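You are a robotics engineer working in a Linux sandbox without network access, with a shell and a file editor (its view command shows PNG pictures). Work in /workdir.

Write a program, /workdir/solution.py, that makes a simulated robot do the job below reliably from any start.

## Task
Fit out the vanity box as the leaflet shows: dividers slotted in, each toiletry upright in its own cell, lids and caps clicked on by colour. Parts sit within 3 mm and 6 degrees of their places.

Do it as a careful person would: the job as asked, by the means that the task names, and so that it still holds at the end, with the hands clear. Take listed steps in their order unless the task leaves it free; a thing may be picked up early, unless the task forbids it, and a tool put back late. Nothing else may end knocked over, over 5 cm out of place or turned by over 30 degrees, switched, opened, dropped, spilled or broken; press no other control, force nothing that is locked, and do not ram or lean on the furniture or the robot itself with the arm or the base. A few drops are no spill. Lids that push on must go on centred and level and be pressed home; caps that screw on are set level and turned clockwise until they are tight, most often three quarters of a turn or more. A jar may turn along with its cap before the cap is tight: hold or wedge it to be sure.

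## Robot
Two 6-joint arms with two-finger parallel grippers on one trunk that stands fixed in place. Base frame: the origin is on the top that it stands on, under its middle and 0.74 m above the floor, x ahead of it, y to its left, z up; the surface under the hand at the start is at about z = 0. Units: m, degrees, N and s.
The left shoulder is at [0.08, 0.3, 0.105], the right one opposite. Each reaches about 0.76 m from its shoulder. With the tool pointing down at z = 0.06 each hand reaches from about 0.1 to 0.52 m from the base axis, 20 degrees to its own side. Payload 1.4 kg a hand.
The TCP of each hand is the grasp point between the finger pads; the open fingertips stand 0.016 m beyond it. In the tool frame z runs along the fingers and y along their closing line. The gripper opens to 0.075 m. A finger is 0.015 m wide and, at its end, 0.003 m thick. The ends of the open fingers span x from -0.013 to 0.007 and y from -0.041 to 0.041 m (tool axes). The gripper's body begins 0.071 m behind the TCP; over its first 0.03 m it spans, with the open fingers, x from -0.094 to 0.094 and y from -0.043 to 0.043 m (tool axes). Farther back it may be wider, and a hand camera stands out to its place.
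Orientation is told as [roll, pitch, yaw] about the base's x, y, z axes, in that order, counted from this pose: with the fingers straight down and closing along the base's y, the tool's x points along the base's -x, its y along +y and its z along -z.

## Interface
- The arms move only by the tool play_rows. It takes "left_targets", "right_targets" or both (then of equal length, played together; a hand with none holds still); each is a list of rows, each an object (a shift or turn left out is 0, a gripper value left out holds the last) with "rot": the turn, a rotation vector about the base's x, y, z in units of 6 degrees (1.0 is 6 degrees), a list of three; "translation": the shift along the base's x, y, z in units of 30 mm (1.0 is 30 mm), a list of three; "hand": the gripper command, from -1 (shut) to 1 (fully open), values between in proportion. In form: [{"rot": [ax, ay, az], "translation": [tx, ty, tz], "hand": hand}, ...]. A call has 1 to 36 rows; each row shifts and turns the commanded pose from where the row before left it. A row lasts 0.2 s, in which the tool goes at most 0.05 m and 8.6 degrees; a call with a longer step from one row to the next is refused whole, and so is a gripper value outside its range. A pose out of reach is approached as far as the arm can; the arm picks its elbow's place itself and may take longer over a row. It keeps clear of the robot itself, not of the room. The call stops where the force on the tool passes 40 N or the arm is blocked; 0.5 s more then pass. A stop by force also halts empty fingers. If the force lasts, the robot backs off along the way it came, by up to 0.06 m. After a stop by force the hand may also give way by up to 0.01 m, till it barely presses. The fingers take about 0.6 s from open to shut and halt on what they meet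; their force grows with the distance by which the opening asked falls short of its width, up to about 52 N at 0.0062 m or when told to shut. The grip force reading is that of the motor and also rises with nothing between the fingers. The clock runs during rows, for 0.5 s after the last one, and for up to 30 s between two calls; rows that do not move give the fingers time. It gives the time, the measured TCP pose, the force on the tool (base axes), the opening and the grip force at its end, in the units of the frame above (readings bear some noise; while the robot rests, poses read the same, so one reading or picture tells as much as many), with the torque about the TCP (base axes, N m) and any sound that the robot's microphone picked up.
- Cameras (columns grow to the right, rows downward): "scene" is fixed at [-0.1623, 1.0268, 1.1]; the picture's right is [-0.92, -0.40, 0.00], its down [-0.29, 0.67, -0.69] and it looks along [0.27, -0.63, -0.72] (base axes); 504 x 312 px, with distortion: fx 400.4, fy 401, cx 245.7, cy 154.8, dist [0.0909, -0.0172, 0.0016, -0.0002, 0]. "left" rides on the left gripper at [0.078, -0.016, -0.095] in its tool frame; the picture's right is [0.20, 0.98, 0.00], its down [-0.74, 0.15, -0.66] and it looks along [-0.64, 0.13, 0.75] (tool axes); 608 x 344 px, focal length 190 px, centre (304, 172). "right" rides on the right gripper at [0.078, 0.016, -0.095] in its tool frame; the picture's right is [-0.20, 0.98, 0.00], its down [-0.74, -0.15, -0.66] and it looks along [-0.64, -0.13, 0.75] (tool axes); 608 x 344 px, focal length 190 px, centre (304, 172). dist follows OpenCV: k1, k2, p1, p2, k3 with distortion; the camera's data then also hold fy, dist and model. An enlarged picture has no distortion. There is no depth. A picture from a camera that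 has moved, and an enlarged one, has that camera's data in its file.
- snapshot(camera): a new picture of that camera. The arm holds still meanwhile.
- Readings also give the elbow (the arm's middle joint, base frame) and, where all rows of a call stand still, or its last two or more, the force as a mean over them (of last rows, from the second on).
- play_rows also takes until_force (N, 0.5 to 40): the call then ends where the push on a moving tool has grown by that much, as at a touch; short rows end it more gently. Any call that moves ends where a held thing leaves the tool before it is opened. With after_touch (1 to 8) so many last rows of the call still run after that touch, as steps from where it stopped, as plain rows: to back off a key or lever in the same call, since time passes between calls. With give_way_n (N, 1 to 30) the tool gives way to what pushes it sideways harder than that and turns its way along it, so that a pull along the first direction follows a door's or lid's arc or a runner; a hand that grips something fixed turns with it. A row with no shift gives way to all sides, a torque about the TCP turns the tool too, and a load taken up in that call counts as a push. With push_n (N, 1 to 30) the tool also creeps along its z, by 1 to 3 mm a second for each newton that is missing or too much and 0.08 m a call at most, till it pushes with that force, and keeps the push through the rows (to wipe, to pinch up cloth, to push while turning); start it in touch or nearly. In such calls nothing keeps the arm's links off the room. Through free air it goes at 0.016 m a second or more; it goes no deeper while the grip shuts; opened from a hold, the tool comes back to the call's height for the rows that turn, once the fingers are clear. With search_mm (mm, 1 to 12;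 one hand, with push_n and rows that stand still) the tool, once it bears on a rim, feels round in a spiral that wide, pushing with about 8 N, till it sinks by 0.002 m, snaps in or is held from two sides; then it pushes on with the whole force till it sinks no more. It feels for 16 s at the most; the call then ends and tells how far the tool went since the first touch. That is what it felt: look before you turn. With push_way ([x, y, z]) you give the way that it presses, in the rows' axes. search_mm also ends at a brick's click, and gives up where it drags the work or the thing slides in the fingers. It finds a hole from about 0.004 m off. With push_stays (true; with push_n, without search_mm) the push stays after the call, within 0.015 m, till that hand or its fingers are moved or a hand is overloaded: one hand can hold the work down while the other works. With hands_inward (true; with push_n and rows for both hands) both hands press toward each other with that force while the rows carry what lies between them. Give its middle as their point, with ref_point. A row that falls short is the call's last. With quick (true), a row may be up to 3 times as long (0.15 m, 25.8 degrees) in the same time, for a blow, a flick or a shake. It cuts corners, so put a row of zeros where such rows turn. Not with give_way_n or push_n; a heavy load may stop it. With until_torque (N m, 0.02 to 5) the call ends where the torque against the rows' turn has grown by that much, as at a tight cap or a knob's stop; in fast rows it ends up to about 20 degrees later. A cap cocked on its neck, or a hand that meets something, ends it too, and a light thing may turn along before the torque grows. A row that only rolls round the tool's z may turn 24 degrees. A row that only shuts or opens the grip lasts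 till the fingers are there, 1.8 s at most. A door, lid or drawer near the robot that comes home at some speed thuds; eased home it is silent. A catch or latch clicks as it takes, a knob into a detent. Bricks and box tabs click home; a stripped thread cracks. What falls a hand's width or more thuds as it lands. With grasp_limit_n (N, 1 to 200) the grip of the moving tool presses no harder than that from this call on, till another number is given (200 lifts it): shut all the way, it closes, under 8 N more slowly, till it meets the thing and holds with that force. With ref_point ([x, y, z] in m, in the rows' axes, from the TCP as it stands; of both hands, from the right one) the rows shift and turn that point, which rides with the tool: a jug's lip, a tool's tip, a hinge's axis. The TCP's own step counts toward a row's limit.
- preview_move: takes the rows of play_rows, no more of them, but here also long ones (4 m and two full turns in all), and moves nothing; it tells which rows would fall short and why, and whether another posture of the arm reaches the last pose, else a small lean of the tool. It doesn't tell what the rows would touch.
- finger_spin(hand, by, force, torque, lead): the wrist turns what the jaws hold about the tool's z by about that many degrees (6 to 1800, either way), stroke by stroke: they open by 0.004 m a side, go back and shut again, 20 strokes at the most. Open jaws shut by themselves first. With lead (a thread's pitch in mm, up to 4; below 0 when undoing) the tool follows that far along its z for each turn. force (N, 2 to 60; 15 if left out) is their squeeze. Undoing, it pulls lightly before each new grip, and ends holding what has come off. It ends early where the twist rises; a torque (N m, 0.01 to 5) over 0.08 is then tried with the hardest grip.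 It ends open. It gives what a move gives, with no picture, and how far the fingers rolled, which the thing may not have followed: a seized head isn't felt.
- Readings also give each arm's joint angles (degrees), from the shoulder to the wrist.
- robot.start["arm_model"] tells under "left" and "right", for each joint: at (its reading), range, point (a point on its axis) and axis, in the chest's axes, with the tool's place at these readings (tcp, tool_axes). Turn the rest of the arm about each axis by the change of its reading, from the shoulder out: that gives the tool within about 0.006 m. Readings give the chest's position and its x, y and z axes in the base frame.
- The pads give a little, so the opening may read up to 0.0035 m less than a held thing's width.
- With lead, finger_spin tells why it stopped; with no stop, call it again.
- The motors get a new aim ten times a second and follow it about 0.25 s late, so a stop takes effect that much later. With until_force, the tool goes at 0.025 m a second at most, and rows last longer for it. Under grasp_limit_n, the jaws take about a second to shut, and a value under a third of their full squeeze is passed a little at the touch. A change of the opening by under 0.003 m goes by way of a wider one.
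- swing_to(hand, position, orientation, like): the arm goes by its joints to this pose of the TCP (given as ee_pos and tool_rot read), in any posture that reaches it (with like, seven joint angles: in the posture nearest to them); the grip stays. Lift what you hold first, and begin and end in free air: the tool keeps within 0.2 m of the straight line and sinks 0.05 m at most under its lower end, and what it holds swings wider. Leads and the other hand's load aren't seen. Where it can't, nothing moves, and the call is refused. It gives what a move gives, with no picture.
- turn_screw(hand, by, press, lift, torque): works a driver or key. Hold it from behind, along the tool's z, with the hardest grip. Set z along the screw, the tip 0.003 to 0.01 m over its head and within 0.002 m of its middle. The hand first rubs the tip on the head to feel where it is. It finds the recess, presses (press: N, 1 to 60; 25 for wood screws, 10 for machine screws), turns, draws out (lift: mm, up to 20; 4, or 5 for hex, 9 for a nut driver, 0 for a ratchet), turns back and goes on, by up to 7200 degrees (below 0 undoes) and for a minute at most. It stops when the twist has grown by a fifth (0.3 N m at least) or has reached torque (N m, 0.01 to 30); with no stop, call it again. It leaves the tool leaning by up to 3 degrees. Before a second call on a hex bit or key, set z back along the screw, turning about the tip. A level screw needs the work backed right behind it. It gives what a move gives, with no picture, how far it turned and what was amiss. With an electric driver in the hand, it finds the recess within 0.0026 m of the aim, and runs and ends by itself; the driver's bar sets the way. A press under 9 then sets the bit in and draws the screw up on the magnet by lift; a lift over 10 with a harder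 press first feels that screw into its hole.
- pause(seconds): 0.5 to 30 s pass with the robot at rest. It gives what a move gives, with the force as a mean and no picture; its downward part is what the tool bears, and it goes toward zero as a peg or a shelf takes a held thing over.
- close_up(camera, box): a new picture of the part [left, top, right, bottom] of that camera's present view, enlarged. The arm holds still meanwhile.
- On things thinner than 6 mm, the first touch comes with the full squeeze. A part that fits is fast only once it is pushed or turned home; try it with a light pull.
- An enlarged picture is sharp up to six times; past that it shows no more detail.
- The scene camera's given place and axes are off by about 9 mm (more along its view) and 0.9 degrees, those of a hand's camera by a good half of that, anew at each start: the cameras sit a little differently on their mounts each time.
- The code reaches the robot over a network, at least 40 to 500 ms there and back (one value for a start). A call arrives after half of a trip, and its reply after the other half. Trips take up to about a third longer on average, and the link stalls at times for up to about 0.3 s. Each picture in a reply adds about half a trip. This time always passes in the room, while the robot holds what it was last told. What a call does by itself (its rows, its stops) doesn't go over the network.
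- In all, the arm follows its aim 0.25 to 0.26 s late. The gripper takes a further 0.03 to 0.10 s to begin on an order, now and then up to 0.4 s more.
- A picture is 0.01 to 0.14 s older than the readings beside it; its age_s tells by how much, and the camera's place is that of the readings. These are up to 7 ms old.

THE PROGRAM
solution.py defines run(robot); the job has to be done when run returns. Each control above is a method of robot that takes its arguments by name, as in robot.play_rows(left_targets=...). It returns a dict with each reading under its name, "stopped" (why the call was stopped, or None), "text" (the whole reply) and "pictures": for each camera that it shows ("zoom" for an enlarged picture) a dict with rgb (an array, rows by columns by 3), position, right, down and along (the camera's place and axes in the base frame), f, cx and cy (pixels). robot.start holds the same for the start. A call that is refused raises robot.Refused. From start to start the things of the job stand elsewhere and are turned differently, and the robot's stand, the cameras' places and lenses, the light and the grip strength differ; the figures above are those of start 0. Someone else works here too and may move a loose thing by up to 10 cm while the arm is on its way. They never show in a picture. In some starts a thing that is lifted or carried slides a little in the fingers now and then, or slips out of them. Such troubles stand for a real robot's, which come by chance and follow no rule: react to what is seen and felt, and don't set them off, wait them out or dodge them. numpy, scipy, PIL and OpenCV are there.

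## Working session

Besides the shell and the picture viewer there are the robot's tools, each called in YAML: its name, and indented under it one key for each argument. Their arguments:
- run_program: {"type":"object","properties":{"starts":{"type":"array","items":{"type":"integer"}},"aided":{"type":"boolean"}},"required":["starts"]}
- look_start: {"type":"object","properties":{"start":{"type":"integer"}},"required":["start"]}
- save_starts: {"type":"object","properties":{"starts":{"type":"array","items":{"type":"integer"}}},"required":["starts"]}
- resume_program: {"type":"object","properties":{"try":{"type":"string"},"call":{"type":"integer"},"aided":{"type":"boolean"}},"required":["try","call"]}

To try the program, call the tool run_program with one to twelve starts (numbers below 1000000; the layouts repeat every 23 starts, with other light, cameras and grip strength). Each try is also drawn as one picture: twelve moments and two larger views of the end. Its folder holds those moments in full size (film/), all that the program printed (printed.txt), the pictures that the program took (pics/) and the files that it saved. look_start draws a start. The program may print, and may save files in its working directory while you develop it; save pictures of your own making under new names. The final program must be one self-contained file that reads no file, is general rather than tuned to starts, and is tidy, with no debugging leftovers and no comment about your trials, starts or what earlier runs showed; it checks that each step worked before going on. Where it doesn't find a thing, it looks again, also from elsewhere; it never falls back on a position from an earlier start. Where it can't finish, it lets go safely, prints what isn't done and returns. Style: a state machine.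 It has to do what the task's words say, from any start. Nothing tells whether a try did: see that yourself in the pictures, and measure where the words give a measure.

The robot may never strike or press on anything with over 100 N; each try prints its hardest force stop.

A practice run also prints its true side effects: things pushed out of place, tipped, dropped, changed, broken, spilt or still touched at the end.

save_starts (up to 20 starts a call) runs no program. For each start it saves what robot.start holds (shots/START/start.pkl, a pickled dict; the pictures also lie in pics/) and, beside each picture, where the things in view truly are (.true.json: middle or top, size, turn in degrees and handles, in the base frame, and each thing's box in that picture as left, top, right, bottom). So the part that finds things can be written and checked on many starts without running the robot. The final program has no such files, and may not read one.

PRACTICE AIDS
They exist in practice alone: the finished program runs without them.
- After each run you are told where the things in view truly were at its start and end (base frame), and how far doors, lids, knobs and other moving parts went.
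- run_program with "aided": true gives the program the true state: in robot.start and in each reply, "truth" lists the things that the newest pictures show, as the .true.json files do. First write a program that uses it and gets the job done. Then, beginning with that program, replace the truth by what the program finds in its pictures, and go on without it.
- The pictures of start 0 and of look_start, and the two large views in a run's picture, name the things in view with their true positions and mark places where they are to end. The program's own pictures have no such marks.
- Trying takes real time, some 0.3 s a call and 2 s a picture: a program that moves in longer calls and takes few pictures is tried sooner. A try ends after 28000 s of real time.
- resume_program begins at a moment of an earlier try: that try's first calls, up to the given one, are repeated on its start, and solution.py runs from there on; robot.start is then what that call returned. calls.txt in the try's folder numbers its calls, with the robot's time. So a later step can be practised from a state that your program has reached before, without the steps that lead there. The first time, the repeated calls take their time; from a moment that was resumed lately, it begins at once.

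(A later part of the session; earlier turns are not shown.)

```bash
cd /workdir; cat src/a_geometry.py src/b_paints.py src/c_solids.py
```

```text
"""Fits out the vanity box: dividers, toiletries, caps and lids, in the leaflet's order.

Known shapes are fitted to the edges in the hand cameras' pictures, grasps and paths are planned
against those shapes, and a state machine (at the end of the file) takes each part to its place
and checks it there.
"""
import itertools
from functools import cached_property, lru_cache

import cv2
import numpy as np
from scipy.linalg import block_diag
from scipy.optimize import least_squares
from scipy.spatial import ConvexHull
from scipy.spatial.distance import cdist
from scipy.spatial.transform import Rotation

MM = 0.001
DEG = np.pi / 180
EX, EY, EZ = np.eye(3)
SIDES = {"left": 1, "right": -1}


# ---------------------------------------------------------------- poses (4 x 4 matrices)

def unit(v):
    v = np.asarray(v, float)
    return v / np.maximum(np.linalg.norm(v, axis=-1, keepdims=True), 1e-12)


def norm(v):
    return np.linalg.norm(v, axis=-1)


def rot(w):
    """The rotation matrix of a rotation vector."""
    return cv2.Rodrigues(np.asarray(w, float).reshape(3))[0]


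def rotvec(R):
    return Rotation.from_matrix(R[..., :3, :3]).as_rotvec()


def spin(axis, angles):
    """Rotation matrices about the x, y or z axis (0, 1, 2)."""
    i, j = (axis + 1) % 3, (axis + 2) % 3
    R = np.zeros(np.shape(angles) + (3, 3))
    R[..., axis, axis] = 1
    R[..., i, i] = R[..., j, j] = np.cos(angles)
    R[..., j, i] = np.sin(angles)
    R[..., i, j] = -R[..., j, i]
    return R


def pose(p=(0, 0, 0), R=np.eye(3)):
    """A pose, or an array of poses, from places and rotation matrices."""
    T = np.zeros(np.broadcast_shapes(np.shape(p)[:-1], np.shape(R)[:-2]) + (4, 4))
    T[..., :3, :3], T[..., :3, 3], T[..., 3, 3] = R, p, 1
    return T


def inv(T):
    return pose(-T[:3, :3].T @ T[:3, 3], T[:3, :3].T)


def apply(T, points):
    """The points as carried by a pose, or by each of an array of poses."""
    place = T[..., :3, 3] if np.ndim(points) == 1 else T[..., None, :3, 3]
    return np.asarray(points) @ np.swapaxes(T[..., :3, :3], -1, -2) + place


def shifted(T, shift):
    return pose(T[..., :3, 3] + shift, T[..., :3, :3])


def turned(T, w, about):
    """T turned by the rotation vector w about a point."""
    R = rot(w)
    return pose(about + R @ (T[:3, 3] - about), R @ T[:3, :3])


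def nudged(T, twist):
    """T shifted by twist[:3] and turned about its own origin by twist[3:]."""
    return pose(T[:3, 3] + twist[:3], rot(twist[3:]) @ T[:3, :3])


def twist_to(A, B):
    """The twist that nudges A to B."""
    return np.concatenate([B[..., :3, 3] - A[..., :3, 3], rotvec(B @ np.swapaxes(pose(R=A[..., :3, :3]), -1, -2))], -1)


def turn_between(a, b):
    """The shortest rotation vector from direction a to direction b."""
    axis = np.cross(a, b)
    if norm(axis) < 1e-9:
        axis = np.cross(a, [0.3, 0.8, 0.5])
    return unit(axis) * angle_between(a, b)


def angle_between(a, b):
    return np.arccos(np.clip(np.sum(unit(a) * unit(b), axis=-1), -1, 1))


def heading(v):
    return np.arctan2(v[1], v[0])


def flat_pose(x, y, yaw=0.0, z=0.0):
    return pose((x, y, z), rot(yaw * EZ))


def wrap(angle, period=2 * np.pi):
    return (angle + period / 2) % period - period / 2


# ---------------------------------------------------------------- colours

# Against the table's grey: hue (degrees), its spread, range of saturation, range of brightness.
PAINTS = {
    "any": None,
    "label": None,
    "table": (0, 180, (0.0, 0.03), (0.45, 1.35)),
    "skirting": (42, 15, (0.08, 0.5), (0.08, 0.42)),
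    "board": (27, 4, (0.38, 0.6), (0.4, 1.3)),
    "wood": (19, 11, (0.2, 0.72), (0.08, 0.8)),
    "felt": (145, 12, (0.13, 0.35), (0.1, 0.8)),
    "brass": (43, 7, (0.35, 0.95), (0.2, 1.3)),
    "ply": (34, 5, (0.15, 0.38), (0.3, 1.8)),
    "white": (5, 35, (0.035, 0.11), (0.62, 2.2)),
    "paper": (-10, 20, (0.03, 0.07), (0.9, 2.0)),
    "snow": (0, 180, (0.0, 0.06), (1.45, 2.2)),
    "steel": (0, 180, (0.0, 0.11), (0.45, 2.2)),
    "black": (0, 180, (0.0, 0.14), (0.06, 0.45)),
    "pink": (-11, 7, (0.33, 0.6), (0.33, 1.3)),
    "green": (110, 17, (0.36, 0.75), (0.14, 0.9)),
    "yellow": (45, 4, (0.55, 1.0), (0.35, 1.3)),
    "orange": (23, 4, (0.7, 1.15), (0.33, 1.2)),
    "purple": (-80, 16, (0.22, 0.5), (0.25, 1.0)),
    "blue": (-137, 7, (0.35, 0.95), (0.2, 1.3)),
    "red": (2, 6, (0.55, 1.45), (0.18, 1.2)),
    "balm": (40, 3, (0.32, 0.45), (0.8, 1.6)),
    "clay": (43, 4, (0.17, 0.25), (0.7, 1.4)),
}
PAINT = {name: i for i, name in enumerate(PAINTS)}
PAINT_NAMES = list(PAINTS)


def tones(rgb, white):
    """Two chroma coordinates and the logarithm of brightness, against the table's colour."""
    c = rgb / white
    level = c.mean(-1) + 0.02
    return np.stack([(2 * c[..., 0] - c[..., 1] - c[..., 2]) / (3 * level),
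                     (c[..., 1] - c[..., 2]) / (np.sqrt(3) * level), np.log(level)], -1)


def likeness(tone, paint):
    """How well tones suit a paint, from 0 to 1."""
    if PAINTS[paint] is None:
        return np.ones(tone.shape[:-1], np.float32)
    hue, spread, (pale, deep), (dark, bright) = PAINTS[paint]
    x, y, level = tone[..., 0], tone[..., 1], tone[..., 2]
    saturation = np.hypot(x, y)
    off_hue = np.maximum(np.abs(wrap(np.arctan2(y, x) - hue * DEG)) - spread * DEG, 0) * saturation
    off_saturation = saturation - np.clip(saturation, pale, deep)
    off_level = level - np.clip(level, np.log(dark), np.log(bright))
    noise = 0.012 + 0.006 * np.exp(-level) + 0.1 * saturation
    miss = (off_hue ** 2 + off_saturation ** 2) / noise ** 2 + (off_level / 0.2) ** 2
    return (1 / (1 + miss * miss)).astype(np.float32)


# ---------------------------------------------------------------- solids

class Shape:
    """What all solids share. Each has corners, and can cast rays, give its lines and tell distances."""

    @cached_property
    def bounds(self):
        return self.corners.min(0), self.corners.max(0)

    @cached_property
    def reach(self):
        return norm(self.corners - np.mean(self.bounds, 0)).max()

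    @cached_property
    def skin(self):
        """Points spread evenly over the surface, their normals and paints, and the area of each."""
        rng, middle, hits = np.random.default_rng(0), np.mean(self.bounds, 0), []
        for way in unit(rng.normal(size=(60, 3))):
            eye = middle + 30 * self.reach * way
            rays = unit(rng.uniform(*self.bounds, (60, 3)) - eye)
            depth, normal, paint = self.cast(eye, rays)
            hits.append(np.c_[eye + rays * np.minimum(depth, 99)[:, None], normal, paint][depth < 99])
        hits = np.vstack(hits)
        hits = hits[spread_out(hits[:, :3], 140 if self.reach < 0.06 else 260)]
        return hits[:, :3], hits[:, 3:6], hits[:, 6].astype(int), ConvexHull(self.corners).area / len(hits)


def spread_out(points, count):
    """The indices of so many of the points, each as far as can be from those before it."""
    chosen, gaps = [], np.full(len(points), np.inf)
    for _ in range(min(count, len(points))):
        chosen.append(gaps.argmax())
        gaps = np.minimum(gaps, norm(points - points[chosen[-1]]))
    return np.array(chosen, int)


class Blocks(Shape):
    """Convex solids, each given by its corners and its paint."""

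    def __init__(self, solids):
        planes, edges = [], []
        for corners, _ in solids:
            hull = ConvexHull(corners)
            planes.append(np.unique(hull.equations.round(7), axis=0))
            for i, face in enumerate(hull.simplices):
                for k, j in enumerate(hull.neighbors[i]):
                    if j > i and hull.equations[i, :3] @ hull.equations[j, :3] < 0.98:
                        edges.append(hull.points[np.delete(face, k)])
        most = max(map(len, planes))
        self.planes = np.array([np.resize(p, (most, 4)) for p in planes])
        self.paints = np.array([PAINT[paint] for _, paint in solids])
        self.edges = np.array(edges)
        self.corners = np.vstack([corners for corners, _ in solids])

    def cast(self, eye, rays):
        """Depth, normal and paint where each ray first meets a solid."""
        count, most, _ = self.planes.shape
        normals = self.planes[..., :3]
        height = normals @ eye + self.planes[..., 3]
        slope = (rays @ normals.reshape(-1, 3).T).reshape(-1, count, most)
        t = -height / np.where(np.abs(slope) < 1e-12, 1e-12, slope)
        inward = np.where(slope <= -1e-12, t, -np.inf)
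        enter, leave = inward.max(2), np.where(slope > -1e-12, t, np.inf).min(2)
        enter = np.where((enter < leave) & (enter > 0), enter, np.inf)
        each, first = np.arange(len(rays)), enter.argmin(1)
        return enter[each, first], normals[first, inward[each, first].argmax(1)], self.paints[first]

    def lines(self, eye):
        return self.edges

    def distance(self, points):
        """How far the points lie outside, at least; below zero inside."""
        count, most, _ = self.planes.shape
        flat = self.planes.reshape(-1, 4)
        return (points @ flat[:, :3].T + flat[:, 3]).reshape(-1, count, most).max(2).min(1)


class Lathe(Shape):
    """A solid of revolution about z: a profile of (radius, height in mm, paint of the band from there on)."""

    def __init__(self, profile):
        self.nodes = np.array([node[:2] for node in profile], float) * MM
        self.paints = np.array([PAINT[node[2]] for node in profile[:-1]])
        (self.r0, self.z0), (self.dr, self.dz) = self.nodes[:-1].T, np.diff(self.nodes, axis=0).T
        a = np.linspace(0, 2 * np.pi, 49)
        rings = np.array([np.c_[r * np.cos(a), r * np.sin(a), z + 0 * a] for r, z in self.nodes if r > 0])
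        self.rings = np.stack([rings[:, :-1], rings[:, 1:]], 2).reshape(-1, 2, 3)
        self.corners = rings[:, :-1:3].reshape(-1, 3)
        self.outline = np.unique(ConvexHull(np.vstack([self.nodes, self.nodes * [-1, 1]])).equations, axis=0)

    def cast(self, eye, rays):
        flat = np.abs(self.dz) < 1e-9
        k = self.dr / np.where(flat, 1, self.dz)
        radius = self.r0 + k * (eye[2] - self.z0)
        dz = np.where(np.abs(rays[:, 2:]) < 1e-9, 1e-9, rays[:, 2:])
        a = (rays[:, :2] ** 2).sum(1, keepdims=True) - (k * dz) ** 2
        a = np.where(np.abs(a) < 1e-12, 1e-12, a)
        b = rays[:, :2] @ eye[:2, None] - radius * k * dz
        root = b * b - a * (eye[:2] @ eye[:2] - radius ** 2)
        wide = np.sqrt(np.maximum(root, 0))
        t = np.where(flat, (self.z0 - eye[2]) / dz, (-b - np.sign(self.dz) * wide) / a)
        x, y = eye[0] + t * rays[:, :1], eye[1] + t * rays[:, 1:2]
        along = np.where(flat, (np.hypot(x, y) - self.r0) / np.where(flat, self.dr, 1),
                         (eye[2] + t * dz - self.z0) / np.where(flat, 1, self.dz))
        t = np.where((flat | (root > 0)) & (along >= 0) & (along <= 1) & (t > 0), t, np.inf)
        each, first = np.arange(len(rays)), t.argmin(1)
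        out = unit(np.c_[x[each, first], y[each, first]])
        return t[each, first], unit(np.c_[out * self.dz[first, None], -self.dr[first]]), self.paints[first]

    def lines(self, eye):
        """The rings, and the lines along which the sight from the eye grazes the bands."""
        band = self.dz > 0.4 * MM
        r0, z0, dr, dz = self.r0[band], self.z0[band], self.dr[band], self.dz[band]
        cos = (r0 + dr / dz * (eye[2] - z0)) / max(np.hypot(*eye[:2]), 1e-9)
        lines = [self.rings]
        for sign in (-1, 1):
            a = heading(eye) + sign * np.arccos(np.clip(cos, -1, 1))
            ends = [np.c_[r * np.cos(a), r * np.sin(a), z] for r, z in ((r0, z0), (r0 + dr, z0 + dz))]
            lines.append(np.stack(ends, 1)[np.abs(cos) < 1])
        return np.vstack(lines)

    def distance(self, points):
        flat = np.c_[np.hypot(points[:, 0], points[:, 1]), points[:, 2]]
        return (flat @ self.outline[:, :2].T + self.outline[:, 2]).max(1)


class Balls(Shape):
    """A chain of balls, for the links of an arm."""

    def __init__(self, centres, radii):
        self.centres, self.radii = centres, radii
        self.corners = np.vstack([centres - radii[:, None], centres + radii[:, None]])

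    def cast(self, eye, rays):
        to = self.centres - eye
        along = rays @ to.T
        inside = self.radii ** 2 - (to * to).sum(1) + along ** 2
        depth = np.where((inside > 0) & (along > 0), along - np.sqrt(np.abs(inside)), np.inf).min(1)
        return depth, -rays, np.full(len(rays), PAINT["any"])

    def distance(self, points):
        return (cdist(points, self.centres) - self.radii).min(1)


def cuboid(x, y, z, paint):
    """A solid for Blocks from its ranges in mm."""
    return np.array(list(itertools.product(x, y, z)), float) * MM, paint


UPRIGHT = (0, 0, 0)


class Thing:
    """A shape at a pose T, which is None while the thing is not found.

    cues are the paints that it is sought by. Each of its rests is a tilt, the play of that tilt and
    a roll about its own axis, in degrees.
    """

    def __init__(self, name, shape, T=None, paint=None):
        self.name, self.shape, self.T, self.paint = name, shape, T, paint
        self.middle, self.reach = np.mean(shape.bounds, 0), shape.reach
        self.cues, self.rests = [paint], [UPRIGHT]

    def at(self, T):
        return Thing(self.name, self.shape, T, self.paint)

    @property
    def centre(self):
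        return apply(self.T, self.middle)

    @property
    def corners(self):
        return apply(self.T, self.shape.corners)

    def distance(self, points):
        return self.shape.distance((points - self.T[:3, 3]) @ self.T[:3, :3])


def cast(things, eye, rays):
    """For unit rays: the index of the thing first met (-1 for none), the depth, the normal and the paint."""
    which, depth = np.full(len(rays), -1), np.full(len(rays), np.inf)
    normal, paint = np.zeros((len(rays), 3)), np.full(len(rays), PAINT["any"])
    for i, thing in enumerate(things):
        to = thing.centre - eye
        near = np.flatnonzero(to @ to - np.maximum(rays @ to, 0) ** 2 < thing.reach ** 2)
        if len(near):
            R = thing.T[:3, :3]
            t, n, p = thing.shape.cast((eye - thing.T[:3, 3]) @ R, rays[near] @ R)
            won = t < depth[near]
            near = near[won]
            which[near], depth[near], normal[near], paint[near] = i, t[won], n[won] @ R.T, p[won]
    return which, depth, normal, paint
```

```bash
cd /workdir; cat src/d_shapes.py src/e_view.py
```

```text
# ---------------------------------------------------------------- the box and its parts (mm; origin in the middle of the foot)

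FLOOR, RIM = 9.0, 46.0
COLUMN, ROW = 63.0, 57.0


def box_shape():
    inner, wall, pitch, slot = (92, 83), (96, 87), (COLUMN, ROW), 7.7
    solids = [cuboid((-wall[0], wall[0]), (-wall[1], wall[1]), (0, FLOOR - 0.1), "wood"),
              cuboid((-inner[0], inner[0]), (-inner[1], inner[1]), (1, FLOOR), "felt")]
    for s in (-1, 1):
        solids.append(cuboid((s * wall[0], s * 104), (-95, 95), (0, RIM), "wood"))
        solids.append(cuboid((-wall[0], wall[0]), (s * wall[1], s * 95), (0, RIM), "wood"))
        for axis in (0, 1):
            end, a, b = wall[1 - axis], (pitch[1 - axis] - slot) / 2, (pitch[1 - axis] + slot) / 2
            for span in ((-end, -b), (-a, a), (b, end)):
                ranges = [(s * inner[axis], s * wall[axis]), span]
                solids.append(cuboid(ranges[axis], ranges[1 - axis], (FLOOR - 0.1, RIM), "wood"))
    return Blocks(solids)


def divider_shape(length, pitch, notches_up):
    notched, whole = ((17, 34), (0, 17)) if notches_up else ((0, 17), (17, 34))
    end, a, b = length / 2, pitch / 2 - 3, pitch / 2 + 3
    return Blocks([cuboid((-end, end), (-2.5, 2.5), whole, "ply")]
                  + [cuboid(span, (-2.5, 2.5), notched, "ply") for span in ((-end, -b), (-a, a), (b, end))])


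def turned_shape(*bands):
    """A Lathe from its outline, foot first, as (radius, height, paint from there on); both ends are bevelled."""
    (foot, _, paint), (top, height, top_paint) = bands[0], bands[-1]
    return Lathe([(0, 0, paint), (foot - 1.5, 0, paint), (foot, 1.5, paint), *bands[1:-1],
                  (top, height - 1.3, bands[-2][2]), (top - 1.3, height, top_paint), (0, height, None)])


def bottle_shape(paint, height, collar, neck):
    shoulder, neck_foot = height - 24, height - 11
    return turned_shape((21.5, 0, paint), (21.5, 0.38 * shoulder, "label"), (21.5, 0.94 * shoulder, paint),
                        (21.5, shoulder, paint), (collar, neck_foot, paint), (neck, neck_foot, "white"),
                        (neck, height, "white"))


def pot_shape(paint, filling, radius):
    return Lathe([(0, 0, paint), (radius - 1.5, 0, paint), (radius, 1.5, paint), (radius, 12, "label"),
                  (radius, 43.5, paint), (radius, 46.5, paint), (radius - 3.6, 46.5, paint), (radius - 3.6, 53.7, paint),
                  (radius - 4.9, 55, paint), (radius - 6, 55, filling), (0, 55, None)])


def cover_shape(paint, radius, height, bore, depth):
    return Lathe([(0, depth, paint), (bore, depth, paint), (bore, 0, paint), (radius, 0, paint),
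                  (radius, height - 1.5, paint), (radius - 1.5, height, paint), (0, height, None)])


class Part(Thing):
    """A thing that goes into the box.

    kind is "divider", "round", "carton" or "cover"; home is its pose in the box's frame, or for a cover in that of
    its host; band is the range of heights (mm) at which the fingers can hold it.
    """

    def __init__(self, name, kind, shape, paint, home, band, host=None):
        super().__init__(name, shape, None, paint)
        self.kind, self.home, self.band, self.host = kind, home, band, host
        self.round = isinstance(shape, Lathe)
        self.size = shape.bounds[1] - shape.bounds[0]
        self.placed = False
        rolls = (0, 90) if kind == "carton" else (0,)
        self.rests = [UPRIGHT] + [(tilt, play, roll) for roll in rolls for tilt, play in ((90, 0), (45, 35))]
        self.rests += [(180, 0, 0)] * (kind != "carton") + [(160, 15, 0)] * (kind == "cover")


def leaflet_parts():
    """The parts in the leaflet's order. The box's front is at its -y; columns and rows count from the middle cell."""
    def cell(column, row, yaw=0):
        return flat_pose(column * COLUMN * MM, row * ROW * MM, yaw * DEG, FLOOR * MM)

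    def cover(name, host, shape, seat):
        return Part(name, "cover", shape, host.paint, pose(seat * MM * EZ), (0, shape.bounds[1][2] / MM), host)

    def carton(name, paint, height, column):
        shape = Blocks([cuboid((-25, 25), (-21.5, 21.5), (0, height), paint)])
        return Part(name, "carton", shape, paint, cell(column, 0), (10, height))

    long, short = divider_shape(191, COLUMN, True), divider_shape(173, ROW, False)
    dividers = [Part("long divider", "divider", long, "ply", cell(0, s / 2), (14, 34)) for s in (1, -1)]
    dividers += [Part("short divider", "divider", short, "ply", cell(s / 2, 0, 90), (14, 34)) for s in (-1, 1)]
    rose = Part("rose water bottle", "round", bottle_shape("pink", 84, 12, 8), "pink", cell(-1, 1), (15, 60))
    oil = Part("hair oil bottle", "round", bottle_shape("green", 94, 13, 9.5), "green", cell(0, 1), (15, 70))
    talc = Part("talc tin", "round", turned_shape((22.5, 0, "yellow"), (22.5, 86, "yellow"), (16.3, 94, "yellow"),
                                                  (14, 94, "steel"), (14, 102, "steel")), "yellow", cell(1, 1), (20, 86))
    caps = [cover("hair oil cap", oil, cover_shape("green", 13.3, 19, 10.5, 13), 83),
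            cover("rose water cap", rose, cover_shape("pink", 11.8, 19, 9, 13), 73)]
    tub = Part("cotton bud tub", "round", turned_shape((22, 0, "white"), (22, 69.5, "white"), (23, 69.5, "white"),
                                                       (23, 79, "white")), "snow", cell(-1, 0), (15, 68))
    cartons = [carton("sandal soap carton", "orange", 66, 0), carton("henna carton", "purple", 76, 1)]
    pots, lids = [], []
    for column, name, paint, filling, radius in ((-1, "cold cream", "blue", "snow", 23.5), (0, "balm", "red", "balm", 21.5),
                                                 (1, "face clay", "black", "clay", 22.5)):
        pots.append(Part(name + " pot", "round", pot_shape(paint, filling, radius), paint, cell(column, -1), (12, 46.5)))
        pots[-1].cues = [paint, filling]
        lids.append(cover(name + " lid", pots[-1], cover_shape(paint, radius, 13, radius - 3, 9), 46.5))
    return dividers + [rose, oil, talc] + caps + [tub] + cartons + pots + lids


# ---------------------------------------------------------------- what else stands on the table (mm)

BOARD_TOP = 8.0
RACK_SLOTS = (-130, -80, -30, 20)


def board_shape(with_rails):
    rails = [cuboid((x + s * 3, x + s * 7), (-90, 90), (BOARD_TOP, 18), "any") for x in RACK_SLOTS for s in (-1, 1)]
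    return Blocks([cuboid((-160, 160), (-135, 135), (0, BOARD_TOP), "board")] + rails * with_rails)


def leaflet_shape():
    """A sheet that leans back on a prop."""
    def prism(outline, half_width, paint):
        return np.array([(x, y, z) for x, z in outline for y in (-half_width, half_width)]) * MM, paint

    return Blocks([prism(((0, 7), (149, 264), (152, 262), (3, 5)), 210, "paper"),
                   prism(((2, 0), (150, 258), (200, 0)), 195, "any")])


def slab(name, x, y, z):
    return Thing(name, Blocks([cuboid(x, y, z, "any")]), np.eye(4))


def post(x, y, radius, height):
    return Thing("stand", Lathe([(0, 0, "any"), (radius, 0, "any"), (radius, height, "any"), (0, height, None)]), flat_pose(x, y))


# ---------------------------------------------------------------- the robot's own shape (mm, in the tool's frame)

# A finger, level by level: z, its far and near edge in x, its inner and outer face in y from the pad.
FINGER_LEVELS = np.array([(16, -4.1, 7, 0, 2.6), (3, -15, 7.4, 0, 4.7), (-12, -27.2, 7.5, 0.6, 7.2),
                          (-35, -47.6, 8.4, 1.9, 15.8), (-50, -71.3, 6.3, 4.1, 24.4), (-61, -94, 5.6, 3, 26.2)])
FINGERS = {s: Blocks([(np.array([(x, s * y, z) for z, far, near, *ys in pair for x in (far, near) for y in ys]) * MM, "black")
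                      for pair in zip(FINGER_LEVELS, FINGER_LEVELS[1:])]) for s in (-1, 1)}
SLIDES = {s: Blocks([cuboid((-44, 7), (s * 26, -s * 42), (-68, -59), "any")]) for s in (-1, 1)}
PALM = Blocks([cuboid((-85, 9), (-44, 44), (-83, -62), "any"), cuboid((-72, -14), (-30, 30), (-190, -83), "any")])
WIDEST = 0.075


def hand_things(side, T, width):
    """The fingers, then the rest of the hand that its own camera sees."""
    jaws = {s: T @ pose(s * width / 2 * EY) for s in (-1, 1)}
    return ([Thing("finger", FINGERS[s], jaws[s]) for s in (-1, 1)]
            + [Thing("slide", SLIDES[SIDES[side]], jaws[SIDES[side]]), Thing("palm", PALM, T)])


@lru_cache(maxsize=None)
def hand_balls(side, width_mm):
    """Centres and radii of balls that cover the hand; on the fingers they are mere points."""
    balls = []
    for z in (16, 12, 8, 4, 0, -4, -8, -12, -17, -22, -28, -35, -42, -50, -56, -61, -68):
        far, near, inner, outer = (np.interp(-z, -FINGER_LEVELS[:, 0], FINGER_LEVELS[:, k]) for k in range(1, 5))
        section = [(x, outer) for x in np.linspace(far, near, int((near - far) / (6 - z / 8)) + 2)]
        section += [(x, inner) for x in np.linspace(far, near, 3)]
        balls += [(x, s * (width_mm / 2 + y), z, 0) for x, y in section for s in (-1, 1)]
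    balls += [(x, y, -70, 14) for x in np.linspace(-76, -4, 5) for y in np.linspace(-32, 32, 5)]
    balls += [(-44, 0, z, 32) for z in (-105, -135, -165)]
    balls += [(x, -SIDES[side] * 9, -116, 12) for x in (0, 20, 40, 60)] + [(86, -SIDES[side] * 18, -104, 20)]
    balls = np.array(balls) * MM
    return balls[:, :3], balls[:, 3]
# ---------------------------------------------------------------- pictures and the fitting of shapes to them

def project(X, f, centre):
    """The pixels of points in a camera's frame; far outside the picture for those behind it."""
    return np.where(X[..., 2:] > 5 * MM, f * X[..., :2] / np.maximum(X[..., 2:], MM) + centre, -1e4)


class View:
    """A picture with its camera's pose T (x right, y down, z along the sight).

    riders are the things that move with the camera, in its frame; robot is the rest of the robot as it stood.
    """

    def __init__(self, rgb, f, centre, T, white):
        self.rgb, self.f, self.centre, self.T = np.asarray(rgb, np.float32), f, np.asarray(centre, float), T
        self.size = np.array(self.rgb.shape[1::-1])
        self.soft = cv2.GaussianBlur(self.rgb, (0, 0), 0.7)
        self.riders, self.robot = [], []
        self.balance(white)

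    def balance(self, white):
        self.white = np.asarray(white, np.float32)
        self.tone = tones(self.soft, self.white)
        self.maps, self.half = {}, None

    @property
    def hiders(self):
        return [thing.at(self.T @ thing.T) for thing in self.riders] + self.robot

    @property
    def eye(self):
        return self.T[:3, 3]

    def local(self, points):
        return (points - self.eye) @ self.T[:3, :3]

    def project(self, points):
        return project(self.local(points), self.f, self.centre)

    def inside(self, uv, border=0):
        return ((uv >= border) & (uv <= self.size - 1 - border)).all(-1)

    def rays(self, uv):
        xy = (np.asarray(uv, float) - self.centre) / self.f
        return unit(np.concatenate([xy, np.ones_like(xy[..., :1])], -1)) @ self.T[:3, :3].T

    def on_level(self, uv, z):
        """Where the sight through pixels meets the height z."""
        rays = self.rays(uv)
        return self.eye + rays * (z - self.eye[2]) / np.minimum(rays[..., 2:], -0.02)

    def map(self, paint):
        if paint not in self.maps:
            self.maps[paint] = likeness(self.tone, paint)
        return self.maps[paint]

    def coarser(self, halvings):
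        """The same view with fewer pixels."""
        if not halvings:
            return self
        if self.half is None:
            w, h = self.size // 2
            rgb = cv2.resize(self.rgb[:2 * h, :2 * w], (w, h), interpolation=cv2.INTER_AREA)
            self.half = View(rgb, self.f / 2, (self.centre - 0.5) / 2, self.T, self.white)
        self.half.T = self.T
        return self.half.coarser(halvings - 1)


def sample(image, uv):
    uv = np.asarray(uv, np.float32)
    grid = uv.reshape(len(uv), -1, 2)
    out = cv2.remap(image, grid, None, cv2.INTER_LINEAR, borderMode=cv2.BORDER_REPLICATE)
    return out.reshape(uv.shape[:-1] + image.shape[2:])


def expected_edges(view, thing, world, most=260):
    """Points on the thing's visible edges: place, pixel, direction across the edge, paints on either side."""
    lines = apply(thing.T, thing.shape.lines(apply(inv(thing.T), view.eye)))
    pieces = np.ceil(norm(lines[:, 1] - lines[:, 0]) / (8 * MM) + 1e-9).astype(int)
    line = np.repeat(np.arange(len(lines)), pieces)
    step = ((lines[:, 1] - lines[:, 0]) / pieces[:, None])[line]
    starts = lines[line, 0] + step * (np.arange(len(line)) - np.repeat(np.cumsum(pieces) - pieces, pieces))[:, None]
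    a, b = view.project(starts), view.project(starts + step)
    lengths = np.where(view.inside(a, -20) & view.inside(b, -20), norm(b - a), 0)
    ends = np.cumsum(lengths)
    gap = max(2.5, ends[-1] / (4 * most))
    marks = np.arange(gap / 2, ends[-1], gap)
    k = np.searchsorted(ends, marks)
    points = starts[k] + step[k] * (1 - (ends[k] - marks) / lengths[k])[:, None]
    uv, across = view.project(points), unit(b - a)[k, ::-1] * [1, -1]
    keep = view.inside(uv, 3)
    if keep.any():
        keep[keep] = cast(world, view.eye, view.rays(uv[keep]))[1] > norm(points[keep] - view.eye) - 1.5 * MM
    points, uv, across = points[keep], uv[keep], across[keep]
    if not len(points):
        return points, uv, across, np.zeros((0, 2), int)
    beside = uv[:, None] + across[:, None] * np.array([-2.2, -0.6, 0.6, 2.2])[:, None]
    which, depth, normal, paint = (x.reshape((len(uv), 4) + x.shape[1:])
                                   for x in cast(world, view.eye, view.rays(beside.reshape(-1, 2))))
    depth = np.minimum(depth, 9)
    own = (which[:, 1:3] == world.index(thing)).any(1)
    edge = ((paint[:, 1] != paint[:, 2]) | (np.sum(normal[:, 1] * normal[:, 2], 1) < 0.8)
            | (np.abs(depth[:, 1] - depth[:, 2]) > 0.08 * depth[:, 1]))
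    clean = (paint[:, 0] == paint[:, 1]) & (paint[:, 2] == paint[:, 3])
    labels = (paint[:, 1:3] == PAINT["label"]).any(1) & (which[:, 1] == which[:, 2])
    keep = np.flatnonzero(own & edge & clean & ~labels)
    keep = keep[np.linspace(0, len(keep) - 1, min(most, len(keep))).astype(int)]
    return points[keep], uv[keep], across[keep], paint[keep][:, 1:3]


def seen_edges(view, uv, across, paints, reach):
    """Up to three edges in the picture across each expected one: their offsets in pixels and their merits."""
    t = np.arange(-reach - 3, reach + 3.1, 0.5)
    path = uv[:, None] + across[:, None] * t[:, None]
    along = (across[:, ::-1] * [1, -1])[:, None]
    colour = sum(sample(view.soft, path + k * along) for k in (-1.2, 0, 1.2)) / (3 * view.white)
    change = norm(colour[:, 2:] - colour[:, :-2])[:, 3:-3]
    level = colour.mean(2)[:, 4:-4]
    sides = np.ones((2, 2) + change.shape)
    tone = tones(colour, np.ones(3))
    for side in (0, 1):
        for paint in np.unique(paints[:, side]):
            rows = paints[:, side] == paint
            like = likeness(tone[rows], PAINT_NAMES[paint])
            sides[side, 0, rows], sides[side, 1, rows] = like[:, :-8], like[:, 8:]
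    suits = (0.06 + sides[0, 0]) * (0.06 + sides[1, 1])
    vague = np.array([PAINTS[name] is None for name in PAINT_NAMES])[paints]
    suits *= np.where(vague[:, 1:] & ~vague[:, :1], 1 - 0.75 * sides[0, 1], 1)
    suits *= np.where(vague[:, :1] & ~vague[:, 1:], 1 - 0.75 * sides[1, 0], 1)
    contrast = (change / (0.035 + 0.06 * level)) ** 2
    merit = (suits * contrast / (1 + contrast))[:, 1:-1]
    before, here, after = change[:, :-2], change[:, 1:-1], change[:, 2:]
    merit = np.where((here > before) & (here >= after) & view.inside(path[:, 5:-5], 1), merit, 0)
    offset = t[5:-5] + 0.25 * np.clip((before - after) / np.minimum(before - 2 * here + after, -1e-9), -1, 1)
    best = np.argsort(-merit, 1)[:, :3]
    return np.take_along_axis(offset, best, 1), np.take_along_axis(merit, best, 1)


def firmness(shift, turn):
    """The information matrix of a pose known to so many mm and degrees (one number, or one for each axis)."""
    return np.diag(np.r_[np.ones(3) * shift * MM, np.ones(3) * turn * DEG] ** -2.0)


class Fit:
    """Moves cameras and things until the things' edges lie on those in the pictures.

    free maps a view or a thing to the firmness of its present pose; marks are things that stay put.
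    Each stage tells how often the pictures are halved and how many pixels away an edge is sought.
    """

    def __init__(self, views, world, free, marks=(), stages=((1, 7), (0, 5), (0, 2.5))):
        self.views, self.world, self.movers = views, world, list(free)
        self.things = [m for m in self.movers if m not in views] + list(marks)
        self.guess = [m.T for m in self.movers]
        self.prior = block_diag(*free.values())
        self.gained, self.share, self.count = 0 * self.prior, {}, {}
        for halvings, reach in stages:
            self.step(halvings, reach)

    def slopes(self, view, focal, thing, points, across):
        """How the movers' twists shift the points across their edges, in pixels."""
        X = view.local(points)
        push = focal / X[:, 2:] * np.c_[across, -np.sum(across * X[:, :2], 1) / X[:, 2]] @ view.T[:3, :3].T
        J = np.zeros((len(points), len(self.prior)))
        for i, mover in enumerate(self.movers):
            if mover is view or mover is thing:
                J[:, 6 * i:6 * i + 6] = (1 if mover is thing else -1) * np.c_[push, np.cross(points - mover.T[:3, 3], push)]
        return J

    def step(self, halvings, reach):
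        found = []
        self.share, self.count = dict.fromkeys(self.things, 0.0), dict.fromkeys(self.things, 0)
        for view in self.views:
            coarse, world = view.coarser(halvings), view.hiders + self.world
            for i, thing in enumerate(self.things):
                points, uv, across, paints = expected_edges(coarse, thing, world)
                self.count[thing] += len(uv)
                if len(uv):
                    found.append((self.slopes(view, coarse.f, thing, points, across), np.full(len(uv), i))
                                 + seen_edges(coarse, uv, across, paints, reach))
        if not found:
            return
        J, owner, offset, merit = (np.concatenate(x) for x in zip(*found))
        strayed = np.concatenate([twist_to(guess, m.T) for guess, m in zip(self.guess, self.movers)])
        move = np.zeros(len(self.prior))
        for width in np.geomspace(reach * 0.7, max(0.6, reach / 6), 9):
            weight = merit * np.exp(-0.5 * ((offset - (J @ move)[:, None]) / width) ** 2)
            weight = weight / (weight.sum(1, keepdims=True) + 0.12)
            trust = 1 / max(1.0, width) ** 2
            self.gained = trust * J.T @ (J * weight.sum(1)[:, None])
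            move = np.linalg.solve(self.gained + self.prior,
                                   trust * J.T @ (weight * offset).sum(1) - self.prior @ strayed)
        for i, mover in enumerate(self.movers):
            mover.T = nudged(mover.T, move[6 * i:6 * i + 6])
        close = np.abs(offset - (J @ move)[:, None]) < 1.1
        matched = np.minimum((merit * close).max(1) / 0.3, 1)
        for i, thing in enumerate(self.things):
            if self.count[thing]:
                self.share[thing] = matched[owner == i].mean()

    def doubt(self, mover):
        """The covariance of a mover's twist."""
        i = 6 * self.movers.index(mover)
        return np.linalg.inv(self.gained + self.prior)[i:i + 6, i:i + 6]
```

```bash
cd /workdir; cat src/f_kinematics.py src/g_arm.py
```

```text
# ---------------------------------------------------------------- the arms' kinematics (radians)

UPPER_ARM, FOREARM, ELBOW_KINK, WRIST_LINK = 0.264, 0.2522, 13.76 * DEG, 0.074
TCP_FROM_WRIST = np.array([0.044, 0.0, 0.1653])
JOINT_LOW = np.array([-148, -88, 2, -88, 2, -118]) * DEG
JOINT_HIGH = np.array([173, 118, 175, 88, 178, 118]) * DEG
DOWN = np.diag([-1.0, 1.0, -1.0])


def shoulder_axis(side):
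    return np.array([0.06, 0.3 * SIDES[side], 0.105])


def chain(side, q):
    """For joint angles (..., 6): a point on each joint's axis, the axes, and the tool's pose."""
    s, q = SIDES[side], np.asarray(q, float)
    base = spin(2, -s * q[..., 0])
    upper, fore = base @ spin(1, q[..., 1]), base @ spin(1, q[..., 1] + q[..., 2] - ELBOW_KINK)
    link = base @ spin(1, q[..., 1:4].sum(-1))
    R = link @ spin(0, -s * (q[..., 4] - np.pi / 2)) @ spin(2, -s * q[..., 5])
    root = shoulder_axis(side) + 0 * base[..., 0]
    shoulder = root + 0.02 * base[..., 0]
    elbow = shoulder + UPPER_ARM * upper[..., 2]
    knuckle = elbow + FOREARM * fore[..., 2]
    wrist = knuckle + WRIST_LINK * link[..., 2]
    T = pose(wrist + R @ TCP_FROM_WRIST, R)
    axes = [-s * base[..., 2], base[..., 1], base[..., 1], base[..., 1], -s * link[..., 0], -s * R[..., 2]]
    return np.stack([root, shoulder, elbow, knuckle, wrist, wrist], -2), np.stack(axes, -2), T


def forward(side, q):
    return chain(side, q)[2]


def inverse(side, T):
    """Joint angles for tool poses (..., 4, 4); NaN where the arm is too short."""
    s, R = SIDES[side], T[..., :3, :3]
    wrist = T[..., :3, 3] - R @ TCP_FROM_WRIST - shoulder_axis(side)
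    bearing = np.arctan2(wrist[..., 1], wrist[..., 0])
    local = spin(2, -bearing) @ R
    pitch = np.arctan2(local[..., 0, 2], local[..., 2, 2]) % (2 * np.pi)
    roll = -np.arcsin(np.clip(local[..., 1, 2], -1, 1))
    rest = spin(0, -roll) @ spin(1, -pitch) @ local
    u = np.hypot(wrist[..., 0], wrist[..., 1]) - 0.02 - WRIST_LINK * np.sin(pitch)
    v = wrist[..., 2] - WRIST_LINK * np.cos(pitch)
    cos = (u * u + v * v - UPPER_ARM ** 2 - FOREARM ** 2) / (2 * UPPER_ARM * FOREARM)
    bend = np.arccos(np.where(np.abs(cos) <= 1, cos, np.nan))
    lift = np.arctan2(u, v) - np.arctan2(FOREARM * np.sin(bend), UPPER_ARM + FOREARM * np.cos(bend))
    return np.stack([-s * bearing, lift, bend + ELBOW_KINK, pitch - lift - bend - ELBOW_KINK,
                     np.pi / 2 - s * roll, -s * np.arctan2(rest[..., 1, 0], rest[..., 0, 0])], -1)


def joint_room(q):
    """How far the joints are from their ends, the elbow from straight and the wrist from the first axis.

    It is an angle, below zero where there is no such posture.
    """
    bend = q[..., 2] - ELBOW_KINK
    out = UPPER_ARM * np.sin(q[..., 1]) + FOREARM * np.sin(q[..., 1] + bend) + WRIST_LINK * np.sin(q[..., 1:4].sum(-1))
    ends = np.minimum(q - JOINT_LOW, JOINT_HIGH - q).min(-1)
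    return np.nan_to_num(np.min([ends, bend - 12 * DEG, (out - 0.03) / 0.25], 0), nan=-1.0)


def jacobian(side, q):
    """The tool's twist for a turn of each joint."""
    points, axes, T = chain(side, q)
    return np.c_[np.cross(axes, T[:3, 3] - points), axes].T


def weight_torques(side, q):
    """Roughly what the arm's own weight asks of each joint, in N m."""
    points, axes, T = chain(side, q)
    masses = [(1, 1.5, (points[..., 1, :] + points[..., 2, :]) / 2), (2, 1.0, (points[..., 2, :] + points[..., 3, :]) / 2),
              (3, 0.8, points[..., 4, :]), (5, 0.75, T[..., :3, 3] + T[..., :3, :3] @ [-0.04, 0, -0.09])]
    torque = np.zeros(np.shape(q))
    for last, mass, at in masses:
        lever = np.cross(at[..., None, :] - points, -9.81 * mass * EZ)
        torque[..., :last + 1] += np.sum(lever * axes, -1)[..., :last + 1]
    return torque


def tool_pose(p, yaw, tilt=0.0, roll=0.0):
    """The tool pointing down, leant by tilt toward the heading yaw; its camera is on the side it leans away from."""
    return pose(p, rot(yaw * EZ) @ rot(-tilt * EY) @ rot(roll * EX) @ DOWN)




LINK_RADII = np.array([42] + [36] * 5 + [42, 36] + [30] * 4 + [38, 36, 34, 34]) * MM


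def link_balls(side, q):
    """Centres (..., 16, 3) of balls of LINK_RADII that cover the arm from the shoulder to the wrist."""
    points, axes, _ = chain(side, q)
    shoulder, elbow, knuckle, wrist = (points[..., k, :] for k in (1, 2, 3, 4))
    bend = elbow + 0.06 * unit(np.cross(knuckle - elbow, axes[..., 2, :]))
    outward = SIDES[side] * axes[..., 4, :]
    balls = [shoulder + (elbow - shoulder) * k / 6 for k in range(7)] + [bend + (knuckle - bend) * k / 5 for k in range(6)]
    return np.stack(balls + [wrist, wrist + 0.04 * outward, wrist + 0.07 * outward], -2)
# ---------------------------------------------------------------- the arms

class Trouble(Exception):
    """A step did not go as planned."""


class Link:
    """The connection to the robot: its arms, its latest readings, and the pose that each hand was last told."""

    def __init__(self, robot):
        self.robot, self.reading = robot, dict(robot.start)
        self.aims = {side: self.measured(side) for side in SIDES}
        self.arms = [Arm(self, side) for side in SIDES]

    def measured(self, side):
        R = Rotation.from_euler("xyz", self.reading[side + "_tool_rot"], degrees=True).as_matrix()
        return pose(self.reading[side + "_ee_pos"], R @ DOWN)

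    def call(self, control, **arguments):
        reply = getattr(self.robot, control)(**arguments)
        self.reading.update(reply)
        if reply["stopped"] or "now the measured one" in reply["text"]:
            self.aims = {side: self.measured(side) for side in SIDES}
        return reply


def camera_pose(picture):
    axes = np.array([picture["right"], picture["down"], picture["along"]]).T
    return pose(picture["position"], Rotation.from_matrix(axes).as_matrix())


FRICTION = np.array([0.28, 0.62, 0.58, 0.53, 0.46, 0.4]) * DEG
PRESLIDE = 0.1 * DEG

# What calibration finds for an arm: the joints' offsets, their give per N m, and the twists of its foot and camera.
OFFSET, GIVE, FOOT, MOUNT = (slice(k, k + 6) for k in range(0, 24, 6))
USUAL_ERRORS = np.r_[np.zeros(6), np.array([0, 0.05, 0.2, 0.3, 1, 0]) * DEG, np.zeros(12)]
ERROR_SPREAD = np.r_[[2.5 * DEG] * 6, np.array([0.01, 0.06, 0.12, 0.3, 0.7, 0.01]) * DEG,
                     [6 * MM] * 3, 0.8 * DEG, 0.8 * DEG, 0.01 * DEG, [5 * MM] * 3, [0.5 * DEG] * 3]


class Arm:
    """One arm. Postures are true joint angles; the motors' readings differ from them by the calibrated errors."""

    def __init__(self, link, side):
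        self.link, self.side = link, side
        picture = link.reading["pictures"][side]
        self.given_mount = inv(link.measured(side)) @ camera_pose(picture)
        self.focal, self.centre = picture["f"], np.array([picture["cx"], picture["cy"]]) - 0.5
        self.size = np.array(picture["rgb"].shape[1::-1])
        self.errors, self.white = USUAL_ERRORS.copy(), np.full(3, 140.0)
        self.held, self.grip = None, None

    # -- where it is

    def slack(self, motors, errors):
        return errors[OFFSET] + errors[GIVE] * weight_torques(self.side, motors)

    def foot(self, errors):
        stand = pose(shoulder_axis(self.side))
        return nudged(stand, errors[FOOT]) @ inv(stand)

    def camera_for(self, motors, errors):
        hand = self.foot(errors) @ forward(self.side, motors + self.slack(motors, errors))
        return hand @ nudged(self.given_mount, errors[MOUNT])

    @property
    def base(self):
        return self.foot(self.errors)

    @property
    def mount(self):
        return nudged(self.given_mount, self.errors[MOUNT])

    @property
    def motors(self):
        return inverse(self.side, self.link.measured(self.side))

    @property
    def posture(self):
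        return self.posture_at(self.motors)

    @property
    def hand(self):
        return self.hand_at(self.posture)

    @property
    def width(self):
        return self.link.reading[self.side + "_width"]

    def posture_at(self, motors):
        return motors + self.slack(motors, self.errors)

    def hand_at(self, q):
        return self.base @ forward(self.side, q)

    def posture_for(self, T):
        return inverse(self.side, inv(self.base) @ T)

    def motors_for(self, q):
        return q - self.slack(q - self.slack(q, self.errors), self.errors)

    def room(self, q):
        return joint_room(self.motors_for(q))

    def limbs(self, q):
        return Thing("arm", Balls(apply(self.base, link_balls(self.side, q)), LINK_RADII), np.eye(4))

    def body(self, q, width):
        """The arm as an obstacle."""
        centres, radii = hand_balls(self.side, round(width / MM))
        hand = Thing("hand", Balls(centres[radii > 0], radii[radii > 0]), self.hand_at(q))
        return [self.limbs(q), hand] + hand_things(self.side, hand.T, width)[:2]

    # -- moving

    def send(self, aims, opening=None, **options):
        """Plays poses, as the motors see them, and returns why the robot stopped (None if it did not)."""
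        for first in range(0, len(aims), 36):
            batch = np.array(aims[first:first + 36])
            steps = twist_to(np.array([self.link.aims[self.side], *batch[:-1]]), batch)
            rows = [{"translation": (step[:3] / 0.03).tolist(), "rot": (step[3:] / (6 * DEG)).tolist()} for step in steps]
            if opening is not None:
                rows[0]["hand"] = float(np.clip(2 * opening / WIDEST - 1, -1, 1))
            self.link.aims[self.side] = batch[-1]
            stopped = self.link.call("play_rows", **{self.side + "_targets": rows}, **options)["stopped"]
            if self.held:
                self.held.T = self.hand @ self.grip
            if stopped:
                return stopped
        return None

    @property
    def lead(self):
        """How far each joint's aim is ahead of it."""
        return inverse(self.side, self.link.aims[self.side]) - self.motors

    def led(self, postures, insist=False):
        """Aims that draw the joints through the postures against their friction."""
        aims, at, lead = [], self.motors, self.lead
        for motors in self.motors_for(np.array(postures)):
            way = np.sign(motors - at)
            needed = way * np.maximum(FRICTION, way * lead if insist else 0)
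            lead = needed + (lead - needed) * np.exp(-np.abs(motors - at) / PRESLIDE)
            aims.append(np.clip(motors + lead, JOINT_LOW, JOINT_HIGH))
            at = motors
        return list(forward(self.side, np.array(aims)))

    def paced(self, postures, speeds):
        """One posture a row along a path; speeds are the shares of full speed between its postures."""
        postures = np.array(postures)
        steps = twist_to(forward(self.side, postures[:-1]), forward(self.side, postures[1:]))
        rows = np.max([norm(steps[:, :3]) / 0.04, norm(steps[:, 3:]) / (6.5 * DEG),
                       np.abs(np.diff(postures, axis=0)).max(1) / (8 * DEG)], 0) / speeds
        marks = np.r_[0, np.cumsum(rows + 1e-9)]
        pace = np.r_[0.4, 0.75, np.ones(max(0, int(np.ceil(marks[-1] - 2.2)))), 0.7, 0.35] if marks[-1] > 1 else np.ones(1)
        times = np.cumsum(pace) / pace.sum() * marks[-1]
        return np.array([np.interp(times, marks, joint) for joint in postures.T]).T

    def follow(self, postures, speeds=1.0, **options):
        """Goes along a path that begins where the arm is, and returns why the robot stopped, if it did."""
        aims = self.led(self.paced([self.posture, *postures], speeds))
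        return self.send(aims + aims[-1:], **options)

    def line_to(self, T):
        """Postures along the straight line to a pose."""
        start = self.hand
        twist = twist_to(start, T)
        count = int(max(norm(twist[:3]) / (8 * MM), norm(twist[3:]) / (3 * DEG))) + 1
        postures = self.posture_for(np.array([nudged(start, twist * k / count) for k in range(1, count + 1)]))
        if self.room(postures).min() < -0.5 * DEG:
            raise Trouble("a pose is out of reach")
        return postures

    def glide(self, T, speed=0.4, **options):
        """Moves straight to a pose through free air."""
        stopped = self.follow(self.line_to(T), speed, **options)
        if stopped:
            raise Trouble(stopped)

    def miss(self, T, points):
        """How far the worst of some points, given in the tool's frame, is from where the pose T would put it."""
        return norm(apply(self.hand, points) - apply(T, points)).max()

    def settle(self, T, points, tolerance=0.5 * MM, tries=7):
        """Works the joints toward a pose nearby until the points are within the tolerance."""
        for _ in range(tries):
            if self.miss(T, points) < tolerance:
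                return
            if self.miss(T, points) > 10 * MM:
                self.glide(T)
            else:
                stopped = self.send(self.led(self.line_to(T)[-1:], insist=True))
                if stopped:
                    raise Trouble(stopped)

    def open_to(self, width, **options):
        self.send([self.link.aims[self.side]], opening=width, **options)

    # -- seeing

    def look(self, points=None):
        """A picture from the hand's camera, enlarged round the points if there are any."""
        T, box = self.hand @ self.mount, None
        if points is not None:
            uv = np.clip(project(apply(inv(T), points), self.focal, self.centre), 0, self.size)
            half = min(0.5, max(0.125, ((np.ptp(uv, axis=0) / 2 + 12) / self.size).max())) * self.size
            middle = np.clip((uv.min(0) + uv.max(0)) / 2, half, self.size - half)
            if half[0] < 0.45 * self.size[0]:
                box = [int(x) for x in np.r_[middle - half, middle + half]]
        if box:
            picture = self.link.call("close_up", camera=self.side, box=box)["pictures"]["zoom"]
        else:
            picture = self.link.call("snapshot", camera=self.side)["pictures"][self.side]
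        return Shot(picture, self)


class Shot(View):
    """A view from a hand, with the readings at which it was taken."""

    def __init__(self, picture, arm):
        super().__init__(picture["rgb"], picture["f"], (picture["cx"] - 0.5, picture["cy"] - 0.5), None, arm.white)
        self.arm, self.stance = arm, {each: (each.motors, each.width) for each in arm.link.arms}
        self.place()

    def place(self):
        """Works out where the camera and the robot were, by the present calibration."""
        self.robot = []
        for arm, (motors, width) in self.stance.items():
            q = arm.posture_at(motors)
            if arm is self.arm:
                self.T, self.riders = arm.hand_at(q) @ arm.mount, hand_things(arm.side, inv(arm.mount), width)
            self.robot += [arm.limbs(q)] if arm is self.arm else arm.body(q, width)
```

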